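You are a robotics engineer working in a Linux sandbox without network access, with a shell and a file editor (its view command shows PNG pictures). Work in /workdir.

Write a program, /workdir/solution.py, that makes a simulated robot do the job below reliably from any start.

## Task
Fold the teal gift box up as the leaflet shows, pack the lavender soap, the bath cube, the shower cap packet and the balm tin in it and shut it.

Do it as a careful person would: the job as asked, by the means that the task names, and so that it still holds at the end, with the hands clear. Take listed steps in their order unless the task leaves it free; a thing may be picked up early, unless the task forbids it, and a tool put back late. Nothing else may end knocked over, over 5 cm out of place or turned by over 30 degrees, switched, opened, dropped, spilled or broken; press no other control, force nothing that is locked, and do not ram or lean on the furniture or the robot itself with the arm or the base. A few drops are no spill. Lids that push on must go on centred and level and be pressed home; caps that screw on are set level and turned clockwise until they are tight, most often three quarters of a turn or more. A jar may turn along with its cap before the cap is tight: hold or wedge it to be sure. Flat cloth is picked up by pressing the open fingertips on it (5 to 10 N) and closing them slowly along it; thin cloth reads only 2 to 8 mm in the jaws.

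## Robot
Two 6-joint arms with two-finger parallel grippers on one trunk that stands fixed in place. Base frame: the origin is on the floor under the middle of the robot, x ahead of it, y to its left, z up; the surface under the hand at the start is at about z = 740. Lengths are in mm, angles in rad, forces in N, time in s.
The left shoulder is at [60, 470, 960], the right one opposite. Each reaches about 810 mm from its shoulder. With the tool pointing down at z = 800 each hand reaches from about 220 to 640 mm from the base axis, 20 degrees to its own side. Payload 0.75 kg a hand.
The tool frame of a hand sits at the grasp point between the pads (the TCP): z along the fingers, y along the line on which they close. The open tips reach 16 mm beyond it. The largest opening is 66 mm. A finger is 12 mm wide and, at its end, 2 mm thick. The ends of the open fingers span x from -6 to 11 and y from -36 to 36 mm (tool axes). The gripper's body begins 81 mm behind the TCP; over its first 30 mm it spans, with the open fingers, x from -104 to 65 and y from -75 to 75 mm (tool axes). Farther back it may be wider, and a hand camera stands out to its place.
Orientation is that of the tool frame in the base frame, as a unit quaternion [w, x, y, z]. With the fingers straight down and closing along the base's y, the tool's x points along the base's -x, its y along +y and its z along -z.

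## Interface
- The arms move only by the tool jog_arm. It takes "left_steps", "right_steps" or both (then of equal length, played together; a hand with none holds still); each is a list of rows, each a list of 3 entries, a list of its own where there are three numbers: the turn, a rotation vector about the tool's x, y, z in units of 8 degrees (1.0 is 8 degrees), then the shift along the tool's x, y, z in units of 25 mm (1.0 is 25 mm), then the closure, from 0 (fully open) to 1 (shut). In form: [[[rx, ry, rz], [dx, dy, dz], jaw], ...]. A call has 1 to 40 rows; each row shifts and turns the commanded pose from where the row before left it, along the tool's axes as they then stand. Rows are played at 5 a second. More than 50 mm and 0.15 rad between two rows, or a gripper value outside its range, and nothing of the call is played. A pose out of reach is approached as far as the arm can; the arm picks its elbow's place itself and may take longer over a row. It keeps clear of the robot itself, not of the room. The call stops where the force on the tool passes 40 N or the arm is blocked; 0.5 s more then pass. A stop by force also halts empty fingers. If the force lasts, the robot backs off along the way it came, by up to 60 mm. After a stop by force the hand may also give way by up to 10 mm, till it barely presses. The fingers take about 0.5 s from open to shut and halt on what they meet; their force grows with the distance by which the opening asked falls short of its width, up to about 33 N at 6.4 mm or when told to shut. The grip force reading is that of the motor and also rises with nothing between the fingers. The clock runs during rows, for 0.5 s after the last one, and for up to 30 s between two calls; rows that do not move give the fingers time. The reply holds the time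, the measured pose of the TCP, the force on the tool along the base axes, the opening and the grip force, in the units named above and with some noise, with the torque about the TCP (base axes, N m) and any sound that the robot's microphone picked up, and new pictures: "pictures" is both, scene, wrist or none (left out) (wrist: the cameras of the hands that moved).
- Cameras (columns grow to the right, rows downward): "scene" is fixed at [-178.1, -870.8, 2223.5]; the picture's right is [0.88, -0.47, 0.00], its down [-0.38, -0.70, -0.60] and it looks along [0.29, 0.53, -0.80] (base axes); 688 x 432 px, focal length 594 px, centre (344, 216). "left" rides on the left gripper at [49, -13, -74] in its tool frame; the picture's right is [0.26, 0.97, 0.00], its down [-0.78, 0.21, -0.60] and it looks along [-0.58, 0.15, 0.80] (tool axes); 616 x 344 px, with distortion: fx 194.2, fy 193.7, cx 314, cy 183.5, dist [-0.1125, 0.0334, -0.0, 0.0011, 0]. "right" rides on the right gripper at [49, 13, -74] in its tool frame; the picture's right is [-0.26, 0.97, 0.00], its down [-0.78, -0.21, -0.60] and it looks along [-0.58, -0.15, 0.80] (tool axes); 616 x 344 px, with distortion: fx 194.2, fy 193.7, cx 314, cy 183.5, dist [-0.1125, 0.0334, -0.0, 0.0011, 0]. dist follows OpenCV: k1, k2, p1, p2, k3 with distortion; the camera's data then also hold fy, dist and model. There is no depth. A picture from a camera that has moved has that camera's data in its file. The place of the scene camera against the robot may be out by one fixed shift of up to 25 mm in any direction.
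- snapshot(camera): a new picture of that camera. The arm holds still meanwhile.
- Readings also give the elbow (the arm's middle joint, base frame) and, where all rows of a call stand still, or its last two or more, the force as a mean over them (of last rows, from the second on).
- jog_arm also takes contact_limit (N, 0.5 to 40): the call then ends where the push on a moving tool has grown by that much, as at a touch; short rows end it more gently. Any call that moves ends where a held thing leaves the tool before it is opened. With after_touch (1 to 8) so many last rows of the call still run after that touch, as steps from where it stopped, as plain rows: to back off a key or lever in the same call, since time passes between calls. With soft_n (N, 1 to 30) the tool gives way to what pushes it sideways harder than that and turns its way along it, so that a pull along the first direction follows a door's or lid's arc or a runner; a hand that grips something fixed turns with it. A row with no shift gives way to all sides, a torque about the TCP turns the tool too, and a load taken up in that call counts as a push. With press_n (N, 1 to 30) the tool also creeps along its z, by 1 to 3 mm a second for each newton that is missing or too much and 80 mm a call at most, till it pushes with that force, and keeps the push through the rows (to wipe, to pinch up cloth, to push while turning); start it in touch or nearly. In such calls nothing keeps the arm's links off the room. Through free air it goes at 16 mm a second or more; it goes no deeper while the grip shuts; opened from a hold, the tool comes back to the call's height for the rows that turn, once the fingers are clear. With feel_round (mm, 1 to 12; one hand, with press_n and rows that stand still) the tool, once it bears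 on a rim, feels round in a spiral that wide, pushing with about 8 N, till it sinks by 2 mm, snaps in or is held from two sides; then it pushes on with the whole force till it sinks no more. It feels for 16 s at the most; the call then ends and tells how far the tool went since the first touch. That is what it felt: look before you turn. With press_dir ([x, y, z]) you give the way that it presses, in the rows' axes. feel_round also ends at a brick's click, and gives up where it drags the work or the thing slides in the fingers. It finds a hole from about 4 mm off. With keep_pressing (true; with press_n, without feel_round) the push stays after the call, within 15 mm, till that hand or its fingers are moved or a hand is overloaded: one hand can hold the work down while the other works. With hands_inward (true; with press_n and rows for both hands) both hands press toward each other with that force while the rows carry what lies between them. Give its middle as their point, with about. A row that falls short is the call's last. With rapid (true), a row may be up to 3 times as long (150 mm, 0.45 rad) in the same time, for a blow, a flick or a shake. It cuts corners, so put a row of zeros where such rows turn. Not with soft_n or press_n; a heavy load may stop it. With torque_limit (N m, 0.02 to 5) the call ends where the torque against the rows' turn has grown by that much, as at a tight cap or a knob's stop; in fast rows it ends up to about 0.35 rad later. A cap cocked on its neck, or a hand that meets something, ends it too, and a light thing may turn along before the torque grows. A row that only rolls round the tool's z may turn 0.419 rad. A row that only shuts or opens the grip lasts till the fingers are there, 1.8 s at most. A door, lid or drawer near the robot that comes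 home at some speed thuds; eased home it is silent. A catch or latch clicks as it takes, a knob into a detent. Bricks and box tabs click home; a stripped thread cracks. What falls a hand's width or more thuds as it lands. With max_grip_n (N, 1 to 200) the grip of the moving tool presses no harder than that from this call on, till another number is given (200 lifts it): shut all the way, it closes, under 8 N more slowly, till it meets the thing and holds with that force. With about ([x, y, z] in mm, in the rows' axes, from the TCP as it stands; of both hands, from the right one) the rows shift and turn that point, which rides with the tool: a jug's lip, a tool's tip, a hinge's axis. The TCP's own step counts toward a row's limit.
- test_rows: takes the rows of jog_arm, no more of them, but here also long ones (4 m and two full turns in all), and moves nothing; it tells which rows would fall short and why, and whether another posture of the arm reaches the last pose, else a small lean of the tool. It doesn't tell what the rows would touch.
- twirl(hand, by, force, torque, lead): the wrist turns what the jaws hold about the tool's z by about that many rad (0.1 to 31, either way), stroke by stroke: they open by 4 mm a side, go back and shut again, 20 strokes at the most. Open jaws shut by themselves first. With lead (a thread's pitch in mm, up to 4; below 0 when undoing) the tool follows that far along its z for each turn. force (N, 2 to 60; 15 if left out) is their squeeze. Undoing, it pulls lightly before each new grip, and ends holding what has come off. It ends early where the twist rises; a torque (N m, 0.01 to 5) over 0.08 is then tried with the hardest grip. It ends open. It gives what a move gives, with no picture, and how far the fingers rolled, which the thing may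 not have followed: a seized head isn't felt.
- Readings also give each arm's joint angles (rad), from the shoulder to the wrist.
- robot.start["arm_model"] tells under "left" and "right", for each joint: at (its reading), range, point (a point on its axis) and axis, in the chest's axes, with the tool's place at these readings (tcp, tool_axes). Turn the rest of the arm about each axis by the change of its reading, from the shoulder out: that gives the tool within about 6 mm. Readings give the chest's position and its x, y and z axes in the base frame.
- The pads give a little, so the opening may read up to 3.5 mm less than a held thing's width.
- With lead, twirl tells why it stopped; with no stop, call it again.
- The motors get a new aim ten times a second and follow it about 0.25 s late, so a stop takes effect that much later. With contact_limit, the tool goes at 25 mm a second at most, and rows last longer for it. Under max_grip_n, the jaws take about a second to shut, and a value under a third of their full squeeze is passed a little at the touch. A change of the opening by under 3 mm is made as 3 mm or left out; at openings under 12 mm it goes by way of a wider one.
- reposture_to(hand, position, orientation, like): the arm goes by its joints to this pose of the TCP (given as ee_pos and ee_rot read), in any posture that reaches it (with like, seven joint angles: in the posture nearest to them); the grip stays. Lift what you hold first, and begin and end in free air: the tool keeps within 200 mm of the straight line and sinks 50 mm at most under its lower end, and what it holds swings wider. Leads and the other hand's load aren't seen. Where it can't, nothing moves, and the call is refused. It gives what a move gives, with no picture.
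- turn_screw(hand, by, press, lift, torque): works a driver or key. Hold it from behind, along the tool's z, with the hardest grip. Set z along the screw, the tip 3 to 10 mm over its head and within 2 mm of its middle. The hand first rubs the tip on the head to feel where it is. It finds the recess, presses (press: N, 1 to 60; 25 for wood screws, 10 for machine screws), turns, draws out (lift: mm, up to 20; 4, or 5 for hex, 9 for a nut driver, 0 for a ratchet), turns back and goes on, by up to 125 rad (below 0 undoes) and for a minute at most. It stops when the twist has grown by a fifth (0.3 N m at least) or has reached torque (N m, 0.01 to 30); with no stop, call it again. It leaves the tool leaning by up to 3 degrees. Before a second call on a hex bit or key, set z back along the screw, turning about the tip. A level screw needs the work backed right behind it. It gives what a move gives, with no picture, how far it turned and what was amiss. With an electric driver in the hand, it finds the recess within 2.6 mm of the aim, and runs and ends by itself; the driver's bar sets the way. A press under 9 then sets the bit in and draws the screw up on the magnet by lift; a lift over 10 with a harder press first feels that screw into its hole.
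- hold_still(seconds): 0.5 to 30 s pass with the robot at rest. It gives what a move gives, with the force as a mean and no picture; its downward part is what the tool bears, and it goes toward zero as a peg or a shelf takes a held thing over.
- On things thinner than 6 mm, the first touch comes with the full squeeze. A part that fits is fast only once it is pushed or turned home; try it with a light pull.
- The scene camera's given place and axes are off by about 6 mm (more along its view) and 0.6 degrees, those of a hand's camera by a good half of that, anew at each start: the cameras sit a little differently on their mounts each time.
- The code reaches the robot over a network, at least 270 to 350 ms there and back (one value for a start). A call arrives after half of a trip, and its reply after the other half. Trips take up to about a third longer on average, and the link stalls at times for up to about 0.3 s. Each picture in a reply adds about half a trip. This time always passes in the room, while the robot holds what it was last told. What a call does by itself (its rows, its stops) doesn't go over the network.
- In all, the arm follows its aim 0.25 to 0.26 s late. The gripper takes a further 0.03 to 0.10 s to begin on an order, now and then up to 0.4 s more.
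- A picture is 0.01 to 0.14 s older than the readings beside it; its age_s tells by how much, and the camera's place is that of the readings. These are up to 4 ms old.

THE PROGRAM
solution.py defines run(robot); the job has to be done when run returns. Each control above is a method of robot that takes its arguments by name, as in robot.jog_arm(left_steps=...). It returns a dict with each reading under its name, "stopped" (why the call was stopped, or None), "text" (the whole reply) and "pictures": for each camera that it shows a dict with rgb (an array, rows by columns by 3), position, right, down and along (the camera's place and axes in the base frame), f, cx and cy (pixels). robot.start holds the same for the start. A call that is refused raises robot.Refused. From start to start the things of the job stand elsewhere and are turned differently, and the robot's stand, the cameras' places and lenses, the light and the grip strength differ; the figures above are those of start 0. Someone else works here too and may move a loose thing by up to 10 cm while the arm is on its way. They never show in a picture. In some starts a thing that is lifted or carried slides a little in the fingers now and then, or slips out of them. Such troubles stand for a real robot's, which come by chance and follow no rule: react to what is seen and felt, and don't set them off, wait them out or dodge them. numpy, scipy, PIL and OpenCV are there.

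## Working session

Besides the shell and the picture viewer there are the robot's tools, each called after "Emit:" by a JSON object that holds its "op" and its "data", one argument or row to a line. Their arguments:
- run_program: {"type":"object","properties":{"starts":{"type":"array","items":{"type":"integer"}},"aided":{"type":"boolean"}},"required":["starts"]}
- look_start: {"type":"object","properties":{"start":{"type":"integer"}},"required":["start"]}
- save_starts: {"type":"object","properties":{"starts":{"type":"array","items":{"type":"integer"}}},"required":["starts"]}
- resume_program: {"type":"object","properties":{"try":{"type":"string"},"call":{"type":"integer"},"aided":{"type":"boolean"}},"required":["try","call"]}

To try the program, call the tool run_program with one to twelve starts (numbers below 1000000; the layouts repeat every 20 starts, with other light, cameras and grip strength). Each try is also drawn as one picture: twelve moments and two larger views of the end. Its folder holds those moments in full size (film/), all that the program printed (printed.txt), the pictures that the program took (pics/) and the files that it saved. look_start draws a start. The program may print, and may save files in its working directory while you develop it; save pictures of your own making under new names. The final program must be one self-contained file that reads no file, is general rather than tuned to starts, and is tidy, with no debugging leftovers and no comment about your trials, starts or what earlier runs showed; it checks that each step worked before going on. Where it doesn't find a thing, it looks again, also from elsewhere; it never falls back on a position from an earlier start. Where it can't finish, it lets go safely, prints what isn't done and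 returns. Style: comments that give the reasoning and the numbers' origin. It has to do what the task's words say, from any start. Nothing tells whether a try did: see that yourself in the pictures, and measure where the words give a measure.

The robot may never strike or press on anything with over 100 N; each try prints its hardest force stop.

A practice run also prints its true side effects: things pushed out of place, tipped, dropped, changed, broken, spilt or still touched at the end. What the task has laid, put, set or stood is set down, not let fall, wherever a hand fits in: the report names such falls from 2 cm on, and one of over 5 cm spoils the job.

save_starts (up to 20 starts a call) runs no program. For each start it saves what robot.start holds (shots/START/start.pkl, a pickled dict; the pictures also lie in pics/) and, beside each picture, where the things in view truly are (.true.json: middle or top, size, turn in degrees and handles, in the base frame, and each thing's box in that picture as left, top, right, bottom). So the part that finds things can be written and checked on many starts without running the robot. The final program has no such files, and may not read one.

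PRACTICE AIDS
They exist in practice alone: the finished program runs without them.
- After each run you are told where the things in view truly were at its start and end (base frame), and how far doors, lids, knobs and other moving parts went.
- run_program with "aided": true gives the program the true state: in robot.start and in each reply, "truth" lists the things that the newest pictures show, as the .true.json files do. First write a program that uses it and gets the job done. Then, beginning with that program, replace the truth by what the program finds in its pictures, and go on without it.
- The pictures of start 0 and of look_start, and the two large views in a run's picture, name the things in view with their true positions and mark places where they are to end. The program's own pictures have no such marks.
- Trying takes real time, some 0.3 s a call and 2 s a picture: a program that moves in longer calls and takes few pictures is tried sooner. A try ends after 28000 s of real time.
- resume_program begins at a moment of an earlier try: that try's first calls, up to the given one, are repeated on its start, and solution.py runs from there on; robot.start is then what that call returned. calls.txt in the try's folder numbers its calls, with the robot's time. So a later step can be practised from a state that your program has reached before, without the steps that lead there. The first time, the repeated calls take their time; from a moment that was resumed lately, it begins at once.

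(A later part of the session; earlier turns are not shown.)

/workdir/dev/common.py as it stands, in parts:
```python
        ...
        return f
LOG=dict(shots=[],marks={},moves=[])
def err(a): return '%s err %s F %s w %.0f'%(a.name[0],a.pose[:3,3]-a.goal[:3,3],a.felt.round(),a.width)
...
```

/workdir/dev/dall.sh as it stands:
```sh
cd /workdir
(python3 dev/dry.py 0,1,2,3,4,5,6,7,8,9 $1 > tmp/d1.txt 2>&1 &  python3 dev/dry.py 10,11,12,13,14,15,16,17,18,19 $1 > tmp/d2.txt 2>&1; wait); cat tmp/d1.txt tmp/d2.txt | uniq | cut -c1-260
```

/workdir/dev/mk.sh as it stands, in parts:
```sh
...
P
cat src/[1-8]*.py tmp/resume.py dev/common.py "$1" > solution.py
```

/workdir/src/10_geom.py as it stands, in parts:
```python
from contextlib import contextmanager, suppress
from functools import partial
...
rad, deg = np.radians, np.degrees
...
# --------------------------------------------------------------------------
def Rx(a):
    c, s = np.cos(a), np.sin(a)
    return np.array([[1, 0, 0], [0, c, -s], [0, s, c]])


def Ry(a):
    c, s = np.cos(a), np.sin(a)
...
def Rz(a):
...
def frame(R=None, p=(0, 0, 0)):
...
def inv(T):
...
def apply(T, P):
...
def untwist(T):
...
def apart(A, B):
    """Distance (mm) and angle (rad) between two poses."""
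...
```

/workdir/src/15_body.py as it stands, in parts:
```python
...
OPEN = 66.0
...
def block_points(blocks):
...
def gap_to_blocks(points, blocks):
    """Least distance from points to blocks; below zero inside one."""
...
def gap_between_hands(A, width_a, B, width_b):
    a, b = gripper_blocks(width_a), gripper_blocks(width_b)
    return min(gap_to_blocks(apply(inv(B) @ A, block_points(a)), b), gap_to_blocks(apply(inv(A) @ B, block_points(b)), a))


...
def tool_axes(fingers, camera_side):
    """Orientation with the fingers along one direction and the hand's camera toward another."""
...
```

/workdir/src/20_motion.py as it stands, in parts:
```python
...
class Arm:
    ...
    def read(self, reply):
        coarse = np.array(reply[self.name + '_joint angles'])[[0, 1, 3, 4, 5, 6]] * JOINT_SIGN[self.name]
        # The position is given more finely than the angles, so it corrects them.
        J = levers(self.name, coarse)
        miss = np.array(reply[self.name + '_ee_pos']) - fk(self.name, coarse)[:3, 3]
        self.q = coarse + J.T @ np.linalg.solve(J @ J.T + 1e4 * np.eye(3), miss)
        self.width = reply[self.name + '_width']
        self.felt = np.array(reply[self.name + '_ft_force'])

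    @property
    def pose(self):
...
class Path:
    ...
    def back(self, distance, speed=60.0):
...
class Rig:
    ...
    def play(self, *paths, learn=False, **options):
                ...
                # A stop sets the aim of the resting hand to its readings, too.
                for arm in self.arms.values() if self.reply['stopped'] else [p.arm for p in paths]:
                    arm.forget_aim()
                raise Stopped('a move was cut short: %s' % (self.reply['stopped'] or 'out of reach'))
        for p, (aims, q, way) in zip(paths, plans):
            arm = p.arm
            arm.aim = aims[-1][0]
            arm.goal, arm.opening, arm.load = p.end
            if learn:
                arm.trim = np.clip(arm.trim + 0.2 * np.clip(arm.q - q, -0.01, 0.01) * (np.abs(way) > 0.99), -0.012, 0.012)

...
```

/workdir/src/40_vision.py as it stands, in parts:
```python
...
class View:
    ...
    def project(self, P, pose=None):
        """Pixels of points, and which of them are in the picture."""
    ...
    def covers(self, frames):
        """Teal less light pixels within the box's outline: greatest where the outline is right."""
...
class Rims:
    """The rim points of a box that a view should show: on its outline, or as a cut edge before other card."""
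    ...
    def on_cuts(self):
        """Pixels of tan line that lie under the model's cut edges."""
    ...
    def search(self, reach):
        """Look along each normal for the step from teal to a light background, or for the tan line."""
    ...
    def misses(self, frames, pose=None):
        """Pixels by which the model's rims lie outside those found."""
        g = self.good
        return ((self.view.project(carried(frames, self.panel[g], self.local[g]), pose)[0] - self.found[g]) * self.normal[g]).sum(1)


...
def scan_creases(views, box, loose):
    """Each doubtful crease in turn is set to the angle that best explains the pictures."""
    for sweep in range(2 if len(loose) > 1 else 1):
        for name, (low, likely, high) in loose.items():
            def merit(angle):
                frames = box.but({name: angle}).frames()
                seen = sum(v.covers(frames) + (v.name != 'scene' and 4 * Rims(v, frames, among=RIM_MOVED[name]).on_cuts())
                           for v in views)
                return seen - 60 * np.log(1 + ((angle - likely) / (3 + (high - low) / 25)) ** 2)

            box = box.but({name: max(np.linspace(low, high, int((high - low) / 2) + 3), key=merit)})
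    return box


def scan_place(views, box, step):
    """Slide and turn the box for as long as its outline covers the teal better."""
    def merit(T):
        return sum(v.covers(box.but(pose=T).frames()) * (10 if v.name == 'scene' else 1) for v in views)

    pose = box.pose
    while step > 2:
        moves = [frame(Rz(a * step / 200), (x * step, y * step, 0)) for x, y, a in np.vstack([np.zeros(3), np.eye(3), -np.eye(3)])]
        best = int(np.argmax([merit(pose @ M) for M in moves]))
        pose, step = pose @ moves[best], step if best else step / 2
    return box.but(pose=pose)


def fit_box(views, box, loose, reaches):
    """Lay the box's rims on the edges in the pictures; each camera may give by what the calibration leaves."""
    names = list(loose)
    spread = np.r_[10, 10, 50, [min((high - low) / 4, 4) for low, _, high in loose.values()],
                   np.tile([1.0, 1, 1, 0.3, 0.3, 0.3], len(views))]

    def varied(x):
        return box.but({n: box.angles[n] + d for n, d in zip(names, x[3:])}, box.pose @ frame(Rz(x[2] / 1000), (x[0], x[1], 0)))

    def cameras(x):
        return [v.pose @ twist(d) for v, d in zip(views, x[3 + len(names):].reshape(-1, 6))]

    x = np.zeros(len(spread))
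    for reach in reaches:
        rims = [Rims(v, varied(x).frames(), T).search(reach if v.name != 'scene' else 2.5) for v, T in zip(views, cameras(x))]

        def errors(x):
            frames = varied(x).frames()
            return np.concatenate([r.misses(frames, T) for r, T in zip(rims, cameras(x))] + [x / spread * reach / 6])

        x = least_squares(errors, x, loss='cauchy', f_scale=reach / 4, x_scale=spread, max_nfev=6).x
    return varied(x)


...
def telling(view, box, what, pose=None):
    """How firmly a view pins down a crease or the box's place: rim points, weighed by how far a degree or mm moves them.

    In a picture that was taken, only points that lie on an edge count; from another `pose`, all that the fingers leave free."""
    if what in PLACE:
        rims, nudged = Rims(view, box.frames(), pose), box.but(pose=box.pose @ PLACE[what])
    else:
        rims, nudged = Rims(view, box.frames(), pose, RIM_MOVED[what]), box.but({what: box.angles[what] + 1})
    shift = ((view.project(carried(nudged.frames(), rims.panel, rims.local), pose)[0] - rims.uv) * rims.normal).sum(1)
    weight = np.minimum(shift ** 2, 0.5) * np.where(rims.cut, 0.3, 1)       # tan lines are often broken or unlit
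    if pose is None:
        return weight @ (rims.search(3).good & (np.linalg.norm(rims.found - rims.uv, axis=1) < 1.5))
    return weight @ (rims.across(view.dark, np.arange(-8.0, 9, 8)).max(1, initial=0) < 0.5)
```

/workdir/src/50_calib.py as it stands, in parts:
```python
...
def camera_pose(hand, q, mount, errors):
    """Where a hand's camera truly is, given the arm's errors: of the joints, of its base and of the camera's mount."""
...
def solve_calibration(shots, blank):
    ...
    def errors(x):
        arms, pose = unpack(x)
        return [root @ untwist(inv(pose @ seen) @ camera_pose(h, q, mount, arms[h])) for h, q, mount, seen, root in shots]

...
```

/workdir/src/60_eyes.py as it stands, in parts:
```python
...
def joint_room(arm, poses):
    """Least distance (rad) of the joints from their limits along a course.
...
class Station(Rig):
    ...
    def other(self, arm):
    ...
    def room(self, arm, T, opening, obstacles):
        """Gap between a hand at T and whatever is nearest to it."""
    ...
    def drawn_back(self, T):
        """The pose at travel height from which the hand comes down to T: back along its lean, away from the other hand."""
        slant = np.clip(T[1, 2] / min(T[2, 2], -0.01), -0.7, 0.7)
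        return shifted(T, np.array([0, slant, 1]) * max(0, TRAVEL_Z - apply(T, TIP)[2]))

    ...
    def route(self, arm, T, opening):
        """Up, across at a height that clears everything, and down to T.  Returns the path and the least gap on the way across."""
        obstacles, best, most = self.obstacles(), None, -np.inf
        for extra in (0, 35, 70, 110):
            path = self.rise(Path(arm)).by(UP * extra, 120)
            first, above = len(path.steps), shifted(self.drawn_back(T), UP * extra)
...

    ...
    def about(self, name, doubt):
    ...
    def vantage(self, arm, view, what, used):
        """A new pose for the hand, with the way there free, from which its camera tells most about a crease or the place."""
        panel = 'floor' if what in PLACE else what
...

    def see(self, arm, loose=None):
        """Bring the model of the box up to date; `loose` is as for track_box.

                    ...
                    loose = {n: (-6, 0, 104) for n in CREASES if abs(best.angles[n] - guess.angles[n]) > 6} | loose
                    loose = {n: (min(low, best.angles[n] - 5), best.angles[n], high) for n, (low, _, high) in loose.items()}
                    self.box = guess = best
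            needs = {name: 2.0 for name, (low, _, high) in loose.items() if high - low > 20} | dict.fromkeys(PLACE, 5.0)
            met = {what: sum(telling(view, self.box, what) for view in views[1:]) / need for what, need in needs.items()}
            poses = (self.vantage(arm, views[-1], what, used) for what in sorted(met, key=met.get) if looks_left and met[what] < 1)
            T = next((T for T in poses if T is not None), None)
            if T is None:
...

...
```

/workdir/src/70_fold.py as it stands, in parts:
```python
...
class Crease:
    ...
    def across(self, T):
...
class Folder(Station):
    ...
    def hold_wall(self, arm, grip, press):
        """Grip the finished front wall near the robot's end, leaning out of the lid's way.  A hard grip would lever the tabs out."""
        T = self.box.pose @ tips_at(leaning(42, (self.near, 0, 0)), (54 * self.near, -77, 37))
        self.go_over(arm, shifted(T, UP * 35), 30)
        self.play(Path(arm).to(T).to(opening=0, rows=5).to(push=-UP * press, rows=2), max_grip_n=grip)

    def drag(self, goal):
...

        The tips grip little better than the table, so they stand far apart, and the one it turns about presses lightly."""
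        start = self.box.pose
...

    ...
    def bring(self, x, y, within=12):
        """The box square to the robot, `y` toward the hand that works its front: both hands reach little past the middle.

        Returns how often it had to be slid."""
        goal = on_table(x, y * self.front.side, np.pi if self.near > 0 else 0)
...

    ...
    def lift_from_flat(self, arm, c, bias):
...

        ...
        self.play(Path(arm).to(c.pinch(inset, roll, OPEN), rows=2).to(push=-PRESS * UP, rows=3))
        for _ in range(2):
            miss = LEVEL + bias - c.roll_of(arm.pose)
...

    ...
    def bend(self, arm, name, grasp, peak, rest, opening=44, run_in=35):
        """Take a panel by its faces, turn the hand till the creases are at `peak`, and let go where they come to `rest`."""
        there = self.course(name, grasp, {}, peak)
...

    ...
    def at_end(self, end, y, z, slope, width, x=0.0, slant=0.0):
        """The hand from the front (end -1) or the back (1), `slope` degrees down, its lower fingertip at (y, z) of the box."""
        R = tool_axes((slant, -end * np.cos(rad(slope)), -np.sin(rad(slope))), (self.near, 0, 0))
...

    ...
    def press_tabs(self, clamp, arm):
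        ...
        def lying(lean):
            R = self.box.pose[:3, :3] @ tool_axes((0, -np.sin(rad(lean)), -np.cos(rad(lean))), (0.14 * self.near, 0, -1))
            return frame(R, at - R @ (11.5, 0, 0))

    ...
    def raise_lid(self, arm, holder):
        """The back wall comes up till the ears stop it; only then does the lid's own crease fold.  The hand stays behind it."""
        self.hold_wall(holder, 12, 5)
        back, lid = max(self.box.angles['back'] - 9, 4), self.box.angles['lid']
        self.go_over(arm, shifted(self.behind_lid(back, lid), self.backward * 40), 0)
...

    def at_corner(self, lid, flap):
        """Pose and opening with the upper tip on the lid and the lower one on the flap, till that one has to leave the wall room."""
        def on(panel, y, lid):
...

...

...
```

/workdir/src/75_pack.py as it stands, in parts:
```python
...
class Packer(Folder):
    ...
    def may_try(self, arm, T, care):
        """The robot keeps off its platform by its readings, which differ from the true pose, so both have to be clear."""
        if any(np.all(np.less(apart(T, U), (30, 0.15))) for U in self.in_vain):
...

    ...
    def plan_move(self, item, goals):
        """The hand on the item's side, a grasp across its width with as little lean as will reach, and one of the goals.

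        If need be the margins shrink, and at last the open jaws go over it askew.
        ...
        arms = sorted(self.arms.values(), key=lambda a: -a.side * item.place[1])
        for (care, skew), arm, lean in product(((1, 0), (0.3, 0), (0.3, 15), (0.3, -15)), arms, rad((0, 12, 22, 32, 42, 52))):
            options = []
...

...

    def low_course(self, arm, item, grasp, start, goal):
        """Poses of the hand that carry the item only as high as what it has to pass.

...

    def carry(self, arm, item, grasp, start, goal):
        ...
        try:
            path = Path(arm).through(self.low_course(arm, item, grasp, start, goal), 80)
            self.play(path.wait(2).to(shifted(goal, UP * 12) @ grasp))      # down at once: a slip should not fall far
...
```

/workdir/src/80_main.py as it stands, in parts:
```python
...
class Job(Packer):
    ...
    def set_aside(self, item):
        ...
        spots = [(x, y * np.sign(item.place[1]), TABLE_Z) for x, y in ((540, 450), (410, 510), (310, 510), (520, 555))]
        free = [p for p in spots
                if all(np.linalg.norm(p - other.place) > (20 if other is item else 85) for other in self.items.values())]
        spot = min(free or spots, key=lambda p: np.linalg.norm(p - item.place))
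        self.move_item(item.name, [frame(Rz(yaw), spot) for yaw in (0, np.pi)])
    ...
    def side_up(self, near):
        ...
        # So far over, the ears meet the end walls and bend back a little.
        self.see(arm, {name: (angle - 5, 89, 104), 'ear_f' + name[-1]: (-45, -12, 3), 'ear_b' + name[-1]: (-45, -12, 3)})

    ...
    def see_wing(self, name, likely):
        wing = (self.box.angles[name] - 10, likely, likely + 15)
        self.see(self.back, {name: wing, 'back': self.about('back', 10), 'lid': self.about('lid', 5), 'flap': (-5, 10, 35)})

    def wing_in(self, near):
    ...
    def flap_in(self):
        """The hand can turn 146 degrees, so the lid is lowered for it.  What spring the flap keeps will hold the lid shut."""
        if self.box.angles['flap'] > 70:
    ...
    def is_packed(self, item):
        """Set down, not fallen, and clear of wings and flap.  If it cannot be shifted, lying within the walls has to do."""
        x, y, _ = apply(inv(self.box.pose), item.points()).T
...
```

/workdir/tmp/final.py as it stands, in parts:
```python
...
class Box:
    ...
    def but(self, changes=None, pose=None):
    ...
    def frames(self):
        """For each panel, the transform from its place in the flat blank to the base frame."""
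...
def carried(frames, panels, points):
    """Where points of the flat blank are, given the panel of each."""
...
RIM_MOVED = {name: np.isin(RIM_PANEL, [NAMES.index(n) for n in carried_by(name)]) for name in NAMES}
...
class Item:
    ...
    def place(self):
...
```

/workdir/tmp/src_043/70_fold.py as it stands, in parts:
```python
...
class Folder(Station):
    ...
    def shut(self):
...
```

```bash
cd /workdir; cp -r src tmp/src_bak_070; python3 - <<'E'
def sub(p,*pairs):
    p='src/'+p; s=open(p).read()
    for a,b in pairs:
        assert s.count(a)==1,(p,a,s.count(a)); s=s.replace(a,b)
    open(p,'w').write(s)
sub('10_geom.py',('''def Rx(a):
    c, s = np.cos(a), np.sin(a)
    return np.array([[1, 0, 0], [0, c, -s], [0, s, c]])


''',''),
('from contextlib import','''"""Fold the teal gift box as the leaflet shows, pack the four things in it and shut it.

The arms and cameras are first calibrated on the flat blank.  From then on a model of the box, rigid panels on
hinges, is fitted to the pictures after every step.  It gives the hands' poses for the next step, and it tells
whether the last one worked.  Lengths are in mm and forces in N; creases and leans in degrees, all else in rad.
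"""
from contextlib import'''))
sub('15_body.py',('''    return min(gap_to_blocks(apply(inv(B) @ A, block_points(a)), b), gap_to_blocks(apply(inv(A) @ B, block_points(b)), a))''',
'''    return min(gap_to_blocks(apply(inv(B) @ A, block_points(a)), b),
               gap_to_blocks(apply(inv(A) @ B, block_points(b)), a))'''))
sub('20_motion.py',("        self.felt = np.array(reply[self.name + '_ft_force'])\n",''),
('''            if learn:
                arm.trim = np.clip(arm.trim + 0.2 * np.clip(arm.q - q, -0.01, 0.01) * (np.abs(way) > 0.99), -0.012, 0.012)''',
'''            if learn:       # only from joints that have run far enough to take up their friction
                miss = np.clip(arm.q - q, -0.01, 0.01) * (np.abs(way) > 0.99)
                arm.trim = np.clip(arm.trim + 0.2 * miss, -0.012, 0.012)'''))
sub('40_vision.py',('''        g = self.good
        return ((self.view.project(carried(frames, self.panel[g], self.local[g]), pose)[0] - self.found[g]) * self.normal[g]).sum(1)''',
'''        good = self.good
        uv, _ = self.view.project(carried(frames, self.panel[good], self.local[good]), pose)
        return ((uv - self.found[good]) * self.normal[good]).sum(1)'''),
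('for sweep in range(2','for _ in range(2'),
('''                seen = sum(v.covers(frames) + (v.name != 'scene' and 4 * Rims(v, frames, among=RIM_MOVED[name]).on_cuts())
                           for v in views)
''','''                seen = sum(v.covers(frames) for v in views)
                seen += 4 * sum(Rims(v, frames, among=RIM_MOVED[name]).on_cuts() for v in views if v.name != 'scene')
'''),
('''    pose = box.pose
    while step > 2:
        moves = [frame(Rz(a * step / 200), (x * step, y * step, 0)) for x, y, a in np.vstack([np.zeros(3), np.eye(3), -np.eye(3)])]
''','''    pose, ways = box.pose, np.vstack([np.zeros(3), np.eye(3), -np.eye(3)])
    while step > 2:
        moves = [frame(Rz(a / 200), (x, y, 0)) for x, y, a in ways * step]
'''),
('''        return box.but({n: box.angles[n] + d for n, d in zip(names, x[3:])}, box.pose @ frame(Rz(x[2] / 1000), (x[0], x[1], 0)))''',
'''        return box.but({n: box.angles[n] + d for n, d in zip(names, x[3:])},
                       box.pose @ frame(Rz(x[2] / 1000), (x[0], x[1], 0)))'''),
('''        rims = [Rims(v, varied(x).frames(), T).search(reach if v.name != 'scene' else 2.5) for v, T in zip(views, cameras(x))]''',
'''        rims = [Rims(v, varied(x).frames(), T).search(reach if v.name != 'scene' else 2.5)
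                for v, T in zip(views, cameras(x))]'''),
('''    """How firmly a view pins down a crease or the box's place: rim points, weighed by how far a degree or mm moves them.

    In a picture that was taken, only points that lie on an edge count; from another `pose`, all that the fingers leave free."""''',
'''    """How firmly a view pins down a crease or the box's place.

    Rim points count by how far a degree or a mm moves them: in a picture that was taken, only those that lie on an
    edge; from another `pose`, all that the fingers leave free."""'''))
sub('50_calib.py',('''        return [root @ untwist(inv(pose @ seen) @ camera_pose(h, q, mount, arms[h])) for h, q, mount, seen, root in shots]''',
'''        return [root @ untwist(inv(pose @ seen) @ camera_pose(hand, q, mount, arms[hand]))
                for hand, q, mount, seen, root in shots]'''))
sub('60_eyes.py',('''        """The pose at travel height from which the hand comes down to T: back along its lean, away from the other hand."""''',
'''        """The pose at travel height from which the hand comes down to T along its lean, clear of the other hand."""'''),
('''        """Up, across at a height that clears everything, and down to T.  Returns the path and the least gap on the way across."""''',
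'''        """Up, across at a height that clears everything, and down to T: the path and its least gap on the way."""'''),
('''        """A new pose for the hand, with the way there free, from which its camera tells most about a crease or the place."""''',
'''        """A new pose, with the way there free, from which the hand's camera tells most about a crease or the place."""'''),
('''            if joint_room(arm, [T]) > 0.4 and all(apart(T, U)[0] > 50 for U in used) and self.room(arm, T, OPEN, obstacles) > 25 \\
                    and''','''            if joint_room(arm, [T]) > 0.4 and all(apart(T, U)[0] > 50 for U in used) \\
                    and self.room(arm, T, OPEN, obstacles) > 25 \\
                    and'''),
('''                    loose = {n: (min(low, best.angles[n] - 5), best.angles[n], high) for n, (low, _, high) in loose.items()}''',
'''                    loose = {n: (min(low, best.angles[n] - 5), best.angles[n], high)
                             for n, (low, _, high) in loose.items()}'''),
('''            met = {what: sum(telling(view, self.box, what) for view in views[1:]) / need for what, need in needs.items()}
            poses = (self.vantage(arm, views[-1], what, used) for what in sorted(met, key=met.get) if looks_left and met[what] < 1)
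''','''            met = {what: sum(telling(v, self.box, what) for v in views[1:]) / need for what, need in needs.items()}
            doubts = [what for what in sorted(met, key=met.get) if looks_left and met[what] < 1]
            poses = (self.vantage(arm, views[-1], what, used) for what in doubts)
'''))
sub('70_fold.py',('''        """Grip the finished front wall near the robot's end, leaning out of the lid's way.  A hard grip would lever the tabs out."""''',
'''        """Grip the finished front wall near the robot's end, leaning out of the lid's way.

        A hard grip would lever the tabs out."""'''),
('''        The tips grip little better than the table, so they stand far apart, and the one it turns about presses lightly."""''',
'''        The tips grip little better than the table, so they stand far apart; the one it turns about is eased."""'''),
('''        """The box square to the robot, `y` toward the hand that works its front: both hands reach little past the middle.

        Returns how often it had to be slid."""''','''        """Set the box square to the robot, `y` toward the hand that works its front; returns how often it was slid.

        Both hands reach little past the middle, so its place matters."""'''),
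('''        """Take a panel by its faces, turn the hand till the creases are at `peak`, and let go where they come to `rest`."""''',
'''        """Take a panel by its faces, turn it till the creases are at `peak`, and let go where they come to `rest`."""'''),
('''        """The hand from the front (end -1) or the back (1), `slope` degrees down, its lower fingertip at (y, z) of the box."""''',
'''        """The hand from the front (end -1) or the back (1), `slope` degrees down, its lower tip at (x, y, z)."""'''),
('''            R = self.box.pose[:3, :3] @ tool_axes((0, -np.sin(rad(lean)), -np.cos(rad(lean))), (0.14 * self.near, 0, -1))
''','''            fingers = (0, -np.sin(rad(lean)), -np.cos(rad(lean)))
            R = self.box.pose[:3, :3] @ tool_axes(fingers, (0.14 * self.near, 0, -1))
'''),
('''        """The back wall comes up till the ears stop it; only then does the lid's own crease fold.  The hand stays behind it."""''',
'''        """The back wall comes up till the ears stop it; only then does the lid's own crease fold.

        The hand stays behind the lid, which would spring back."""'''),
('''        """Pose and opening with the upper tip on the lid and the lower one on the flap, till that one has to leave the wall room."""''',
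'''        """Pose and opening with the upper tip on the lid and the lower one on the flap, or at last clear of the wall."""'''))
sub('75_pack.py',('''        """The robot keeps off its platform by its readings, which differ from the true pose, so both have to be clear."""''',
'''        """The robot keeps off its platform by its readings, which differ from the true pose: both must be clear."""'''),
('''        """The hand on the item's side, a grasp across its width with as little lean as will reach, and one of the goals.
''','''        """The hand on the item's side, a grasp across its width with as little lean as will reach, and a goal.
'''),
('''        for (care, skew), arm, lean in product(((1, 0), (0.3, 0), (0.3, 15), (0.3, -15)), arms, rad((0, 12, 22, 32, 42, 52))):''',
'''        resorts, leans = ((1, 0), (0.3, 0), (0.3, 15), (0.3, -15)), rad((0, 12, 22, 32, 42, 52))
        for (care, skew), arm, lean in product(resorts, arms, leans):'''),
('def low_course(self, arm, item,','def low_course(self, item,'),('self.low_course(arm, item,','self.low_course(item,'))
sub('80_main.py',('''        free = [p for p in spots
                if all(np.linalg.norm(p - other.place) > (20 if other is item else 85) for other in self.items.values())]
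''','''        taken = [(other.place, 20 if other is item else 85) for other in self.items.values()]
        free = [p for p in spots if all(np.linalg.norm(p - place) > radius for place, radius in taken)]
'''),
('''        self.see(arm, {name: (angle - 5, 89, 104), 'ear_f' + name[-1]: (-45, -12, 3), 'ear_b' + name[-1]: (-45, -12, 3)})''',
'''        ears = {part + name[-1]: (-45, -12, 3) for part in ('ear_f', 'ear_b')}
        self.see(arm, {name: (angle - 5, 89, 104)} | ears)'''),
('''        self.see(self.back, {name: wing, 'back': self.about('back', 10), 'lid': self.about('lid', 5), 'flap': (-5, 10, 35)})''',
'''        self.see(self.back, {name: wing, 'back': self.about('back', 10), 'lid': self.about('lid', 5),
                             'flap': (-5, 10, 35)})'''),
('''        """The hand can turn 146 degrees, so the lid is lowered for it.  What spring the flap keeps will hold the lid shut."""''',
'''        """The hand can turn 146 degrees, so the lid is lowered for it.  The flap's spring will hold the lid shut."""'''),
('''        """Set down, not fallen, and clear of wings and flap.  If it cannot be shifted, lying within the walls has to do."""''',
'''        """Set down, not fallen, and clear of wings and flap.  If it will not shift, within the walls has to do."""'''))
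s=open('dev/common.py').read()
s=s.replace("LOG=dict(shots","""_read=Arm.read
def _rd(a,reply): _read(a,reply); a.felt=np.array(reply[a.name+'_ft_force'])
Arm.read=_rd
LOG=dict(shots"""); open('dev/common.py','w').write(s)
E
awk '{ if (length($0)>120) print FILENAME":"FNR": "$0 }' src/*.py; grep -n "low_course\|Rx(\|felt" dev/dry.py dev/lib.py; cat dev/dry.py | head -50
```

```text
src/70_fold.py:355:         """Pose and opening with the upper tip on the lid and the lower one on the flap, or at last clear of the wall."""
dev/dry.py:40:    def low_course(S,arm,item,grasp,start,goal):
dev/dry.py:41:        c=Job.low_course(S,arm,item,grasp,start,goal); S.true[item.name]=Item(item.name,goal)
# dry run of the whole job with an ideal robot: reports reach failures and clearances.  usage: dry.py STARTS [v]
exec(open('/workdir/dev/lib.py').read())
_p=print; W={}
def print(*a,**k): _p('    ',*a)
def note(k,v,where):
    if v<W.get(k,(1e9,))[0]: W[k]=(v,where)
class Dry(Job):
    def picture(S,c): return S.robot.start['pictures'][c]
    def wait(S,s): pass
    def regain_aim(S,a): a.aim_known=True
    def settle(S,*a,**k): pass
    def play(S,*paths,learn=False,**o):
        rows=max(len(p.steps) for p in paths); plans=[S.aims(p,rows) for p in paths]; f=sys._getframe(1)
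        while f.f_code.co_name in('pinch_move','go_over','press_on'): f=f.f_back
        who=S.stage+'/'+f.f_code.co_name+('' if f is sys._getframe(1) else '*')
        for k in range(0,rows,2):
            now={h:(a.goal,a.opening) for h,a in S.arms.items()}
            for p,pl in zip(paths,plans):
                T,w,_=(p.steps+[p.end]*rows)[k]; now[p.arm.name]=(T,w); q=pl[0][k][0]
                P=apply(T,block_points(gripper_blocks(w))); body=apply(T,block_points(gripper_blocks(w,False)))
                note('plat',gap_to_blocks(P,PLATFORM),who); note('table',body[:,2].min()-740,who)
                if 'clear' not in who and 'pack' not in who: note('leaf',((600-P[:,0])+(P[:,2]-740)*.4).min(),who)
                Wp=T[:3,3]-199.8*T[:3,2]-SHOULDER[p.arm.name]; note('reach',605.8-np.linalg.norm(Wp),who); note('joint',1000*np.minimum(q-Q_LOW,Q_HIGH-q)[[0,1,3,4,5]].min(),who); note('q4',1000*abs(q[4]),who)
                if 'clear' not in who and 'pack' not in who and 'shut' not in who and S.items: note('item',gap_to_blocks(apply(inv(T),np.vstack([apply(i.pose,block_points(i.block)) for i in S.items.values()])),gripper_blocks(w)),who)
            note('hands',gap_between_hands(*now['left'],*now['right']),who)
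        for p,(aims,q,way) in zip(paths,plans):
            a=p.arm; a.q=q; a.aim=q; a.goal,a.opening,a.load=p.end; a.width=a.opening+(5 if 0<a.opening<66 else 0); a.aim_known=True
            if S.held and a.opening==0: a.width=S.held
        S.heard+='click'*(S.stage=='inner' and 'press_tabs' in who); S.rows+=rows+3
    def calibrate(S):
        b=S.th['teal gift box']; S.box=Box(on_table(*b['centre'][:2],rad(b['yaw'])))
        for a in S.arms.values(): a.offset=S.rng.normal(size=6)*[.015,.015,.015,.04,.04,.04]*NOISE; a.goal=a.pose
        S.play(*[Path(a).swing(rest_pose(a.name),OPEN) for a in S.arms.values()])
        S.true={n:Item(n,frame(Rz(rad(S.th[n]['yaw'])),np.r_[S.th[n]['centre'][:2],S.ground(np.array(S.th[n]['centre']))])) for n in ITEMS}; return True
    def drag(S,goal):
        Job.drag(S,goal); S.box=S.box.but(pose=goal@frame(Rz(S.rng.uniform(-.06,.06)*NOISE),np.r_[S.rng.uniform(-8,8,2)*NOISE,0]))
    def see(S,arm,expected=None):
        S.box=S.box.but({n:a+(1 if a==12 else 0)-6*(n=='lid' and a==91 and not S.pushes) for n,(_,a,_) in (expected or {}).items()}); return [0,0]
    def look(S,*c): return [0]*len(c)
    def low_course(S,arm,item,grasp,start,goal):
        c=Job.low_course(S,arm,item,grasp,start,goal); S.true[item.name]=Item(item.name,goal)
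        S.moves.append('%s%.0f/%.0f'%(item.name.split()[1][:3],deg(np.arccos(-grasp[2,2])),max(apply(T,TIP)[2] for T in c)-744)); return c
    def move_item(S,name,goals): S.held=ITEMS[name][0][1]-1; Job.move_item(S,name,goals); S.held=0
def spot_item(view,name,ground): return ground.__self__.true[name],0
NOISE=1
for st in eval('[%s]'%sys.argv[1]):
    s0,th=start(st)
    class Fake: start=s0; Refused=KeyError
    S=Dry(Fake); S.th=th; S.rng=np.random.default_rng(st); S.held=0; S.moves=[]; S.rows=0; W.clear()
    for n,(lack,stage,creases) in zip('ready clear sideF sideN earfF earfN earbF earbN front inner back wingF wingN flap pack shut'.split(),S.stages()):
```

```bash
cd /workdir; sed -i 's/def low_course(S,arm,item/def low_course(S,item/; s/Job.low_course(S,arm,item/Job.low_course(S,item/' dev/dry.py; sed -i 's/"""Pose and opening with the upper tip on the lid and the lower one on the flap, or at last clear of the wall."""/"""Pose and opening with the upper tip on the lid and the lower one on the flap, at last clear of the wall."""/' src/70_fold.py; awk '{ if (length($0)>120) print FILENAME":"FNR": "$0 }' src/*.py; sh dev/dall.sh | cut -c1-120; cat src/[1-9]*.py > solution.py; cp solution.py tmp/final_v1.py; python3 -c "import solution"; grep -n "open(\|pickle\|truth" solution.py; wc solution.py
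```

```text
0 709s cap0/13 cub0/13 soa0/84 cub12/142 tin0/81 cap0/136 | 
1 760s cap0/13 cub0/13 tin0/13 soa0/84 cub12/142 tin0/81 cap0/136 | plat 14 shut/raise_lid | leaf -6 wingF/bend | joint 
2 717s cap0/13 tin0/13 soa0/84 cub12/142 tin0/81 cap0/136 | q4 150 inner/bend
3 734s cap0/13 cub0/13 soa0/84 cub12/142 tin0/81 cap0/136 | leaf -6 wingF/bend | joint 43 pack/carry
4 778s cap0/13 soa0/13 tin0/13 cub32/15 soa0/84 cub12/143 tin0/81 cap0/136 | joint 36 pack/carry
5 785s tin0/13 cub0/13 soa0/13 cap0/13 soa0/84 cub22/144 tin0/81 cap0/136 | q4 164 inner/bend
6 746s cub0/13 tin0/13 cap42/38 soa0/84 cub12/143 tin0/81 cap0/136 | joint 44 pack/carry | q4 123 clear/carry
7 742s tin0/13 cap0/13 soa0/140 cub0/85 tin12/139 cap0/80 | leaf -10 wingF/bend | q4 172 inner/bend
8 742s cub0/13 cap32/35 soa0/84 cub22/143 tin0/81 cap0/136 | joint 41 clear/move_item | q4 91 clear/carry
9 763s cub0/13 soa0/13 tin0/13 soa0/83 cub12/142 tin0/81 cap0/136 | plat 12 shut/raise_lid | leaf -0 wingF/bend | q4 141
10 774s cap0/13 cub0/13 tin0/13 soa0/13 soa0/84 cub22/143 tin0/81 cap0/136 | 
11 735s tin0/13 cap0/13 soa0/84 cub22/119 tin0/81 cap0/136 | 
12 787s cub12/13 tin0/13 soa0/13 cap0/34 soa0/83 cub12/142 tin0/81 cap0/136 | joint 49 pack/carry
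13 779s cap0/13 tin0/13 cub0/13 soa0/13 soa0/84 cub22/143 tin0/81 cap0/136 | plat 13 shut/raise_lid | q4 149 inner/bend
14 743s cub0/13 tin0/31 soa12/85 cub22/144 tin0/81 cap0/136 | leaf -6 wingF/bend | reach 8 shut/park* | joint 54 wingF/s
15 726s soa0/13 soa0/83 cub22/133 tin0/81 cap0/126 | 
16 767s cub0/13 soa0/13 cap0/13 soa0/84 cub12/142 tin0/81 cap0/136 | leaf -4 wingF/bend | joint 50 pack/carry | q4 138 i
17 753s cap0/13 cub0/13 soa0/13 soa0/84 cub22/144 tin0/81 cap0/136 | leaf -6 wingF/bend
18 740s cub12/13 cap22/34 soa0/84 cub22/143 tin0/81 cap0/136 | leaf -14 wingF/bend | q4 125 inner/bend
19 762s cub0/27 soa0/13 tin0/13 soa0/83 cub22/143 tin0/81 cap0/136 | leaf -2 wingF/bend | q4 181 inner/bend
  2031  13110 101624 solution.py
```

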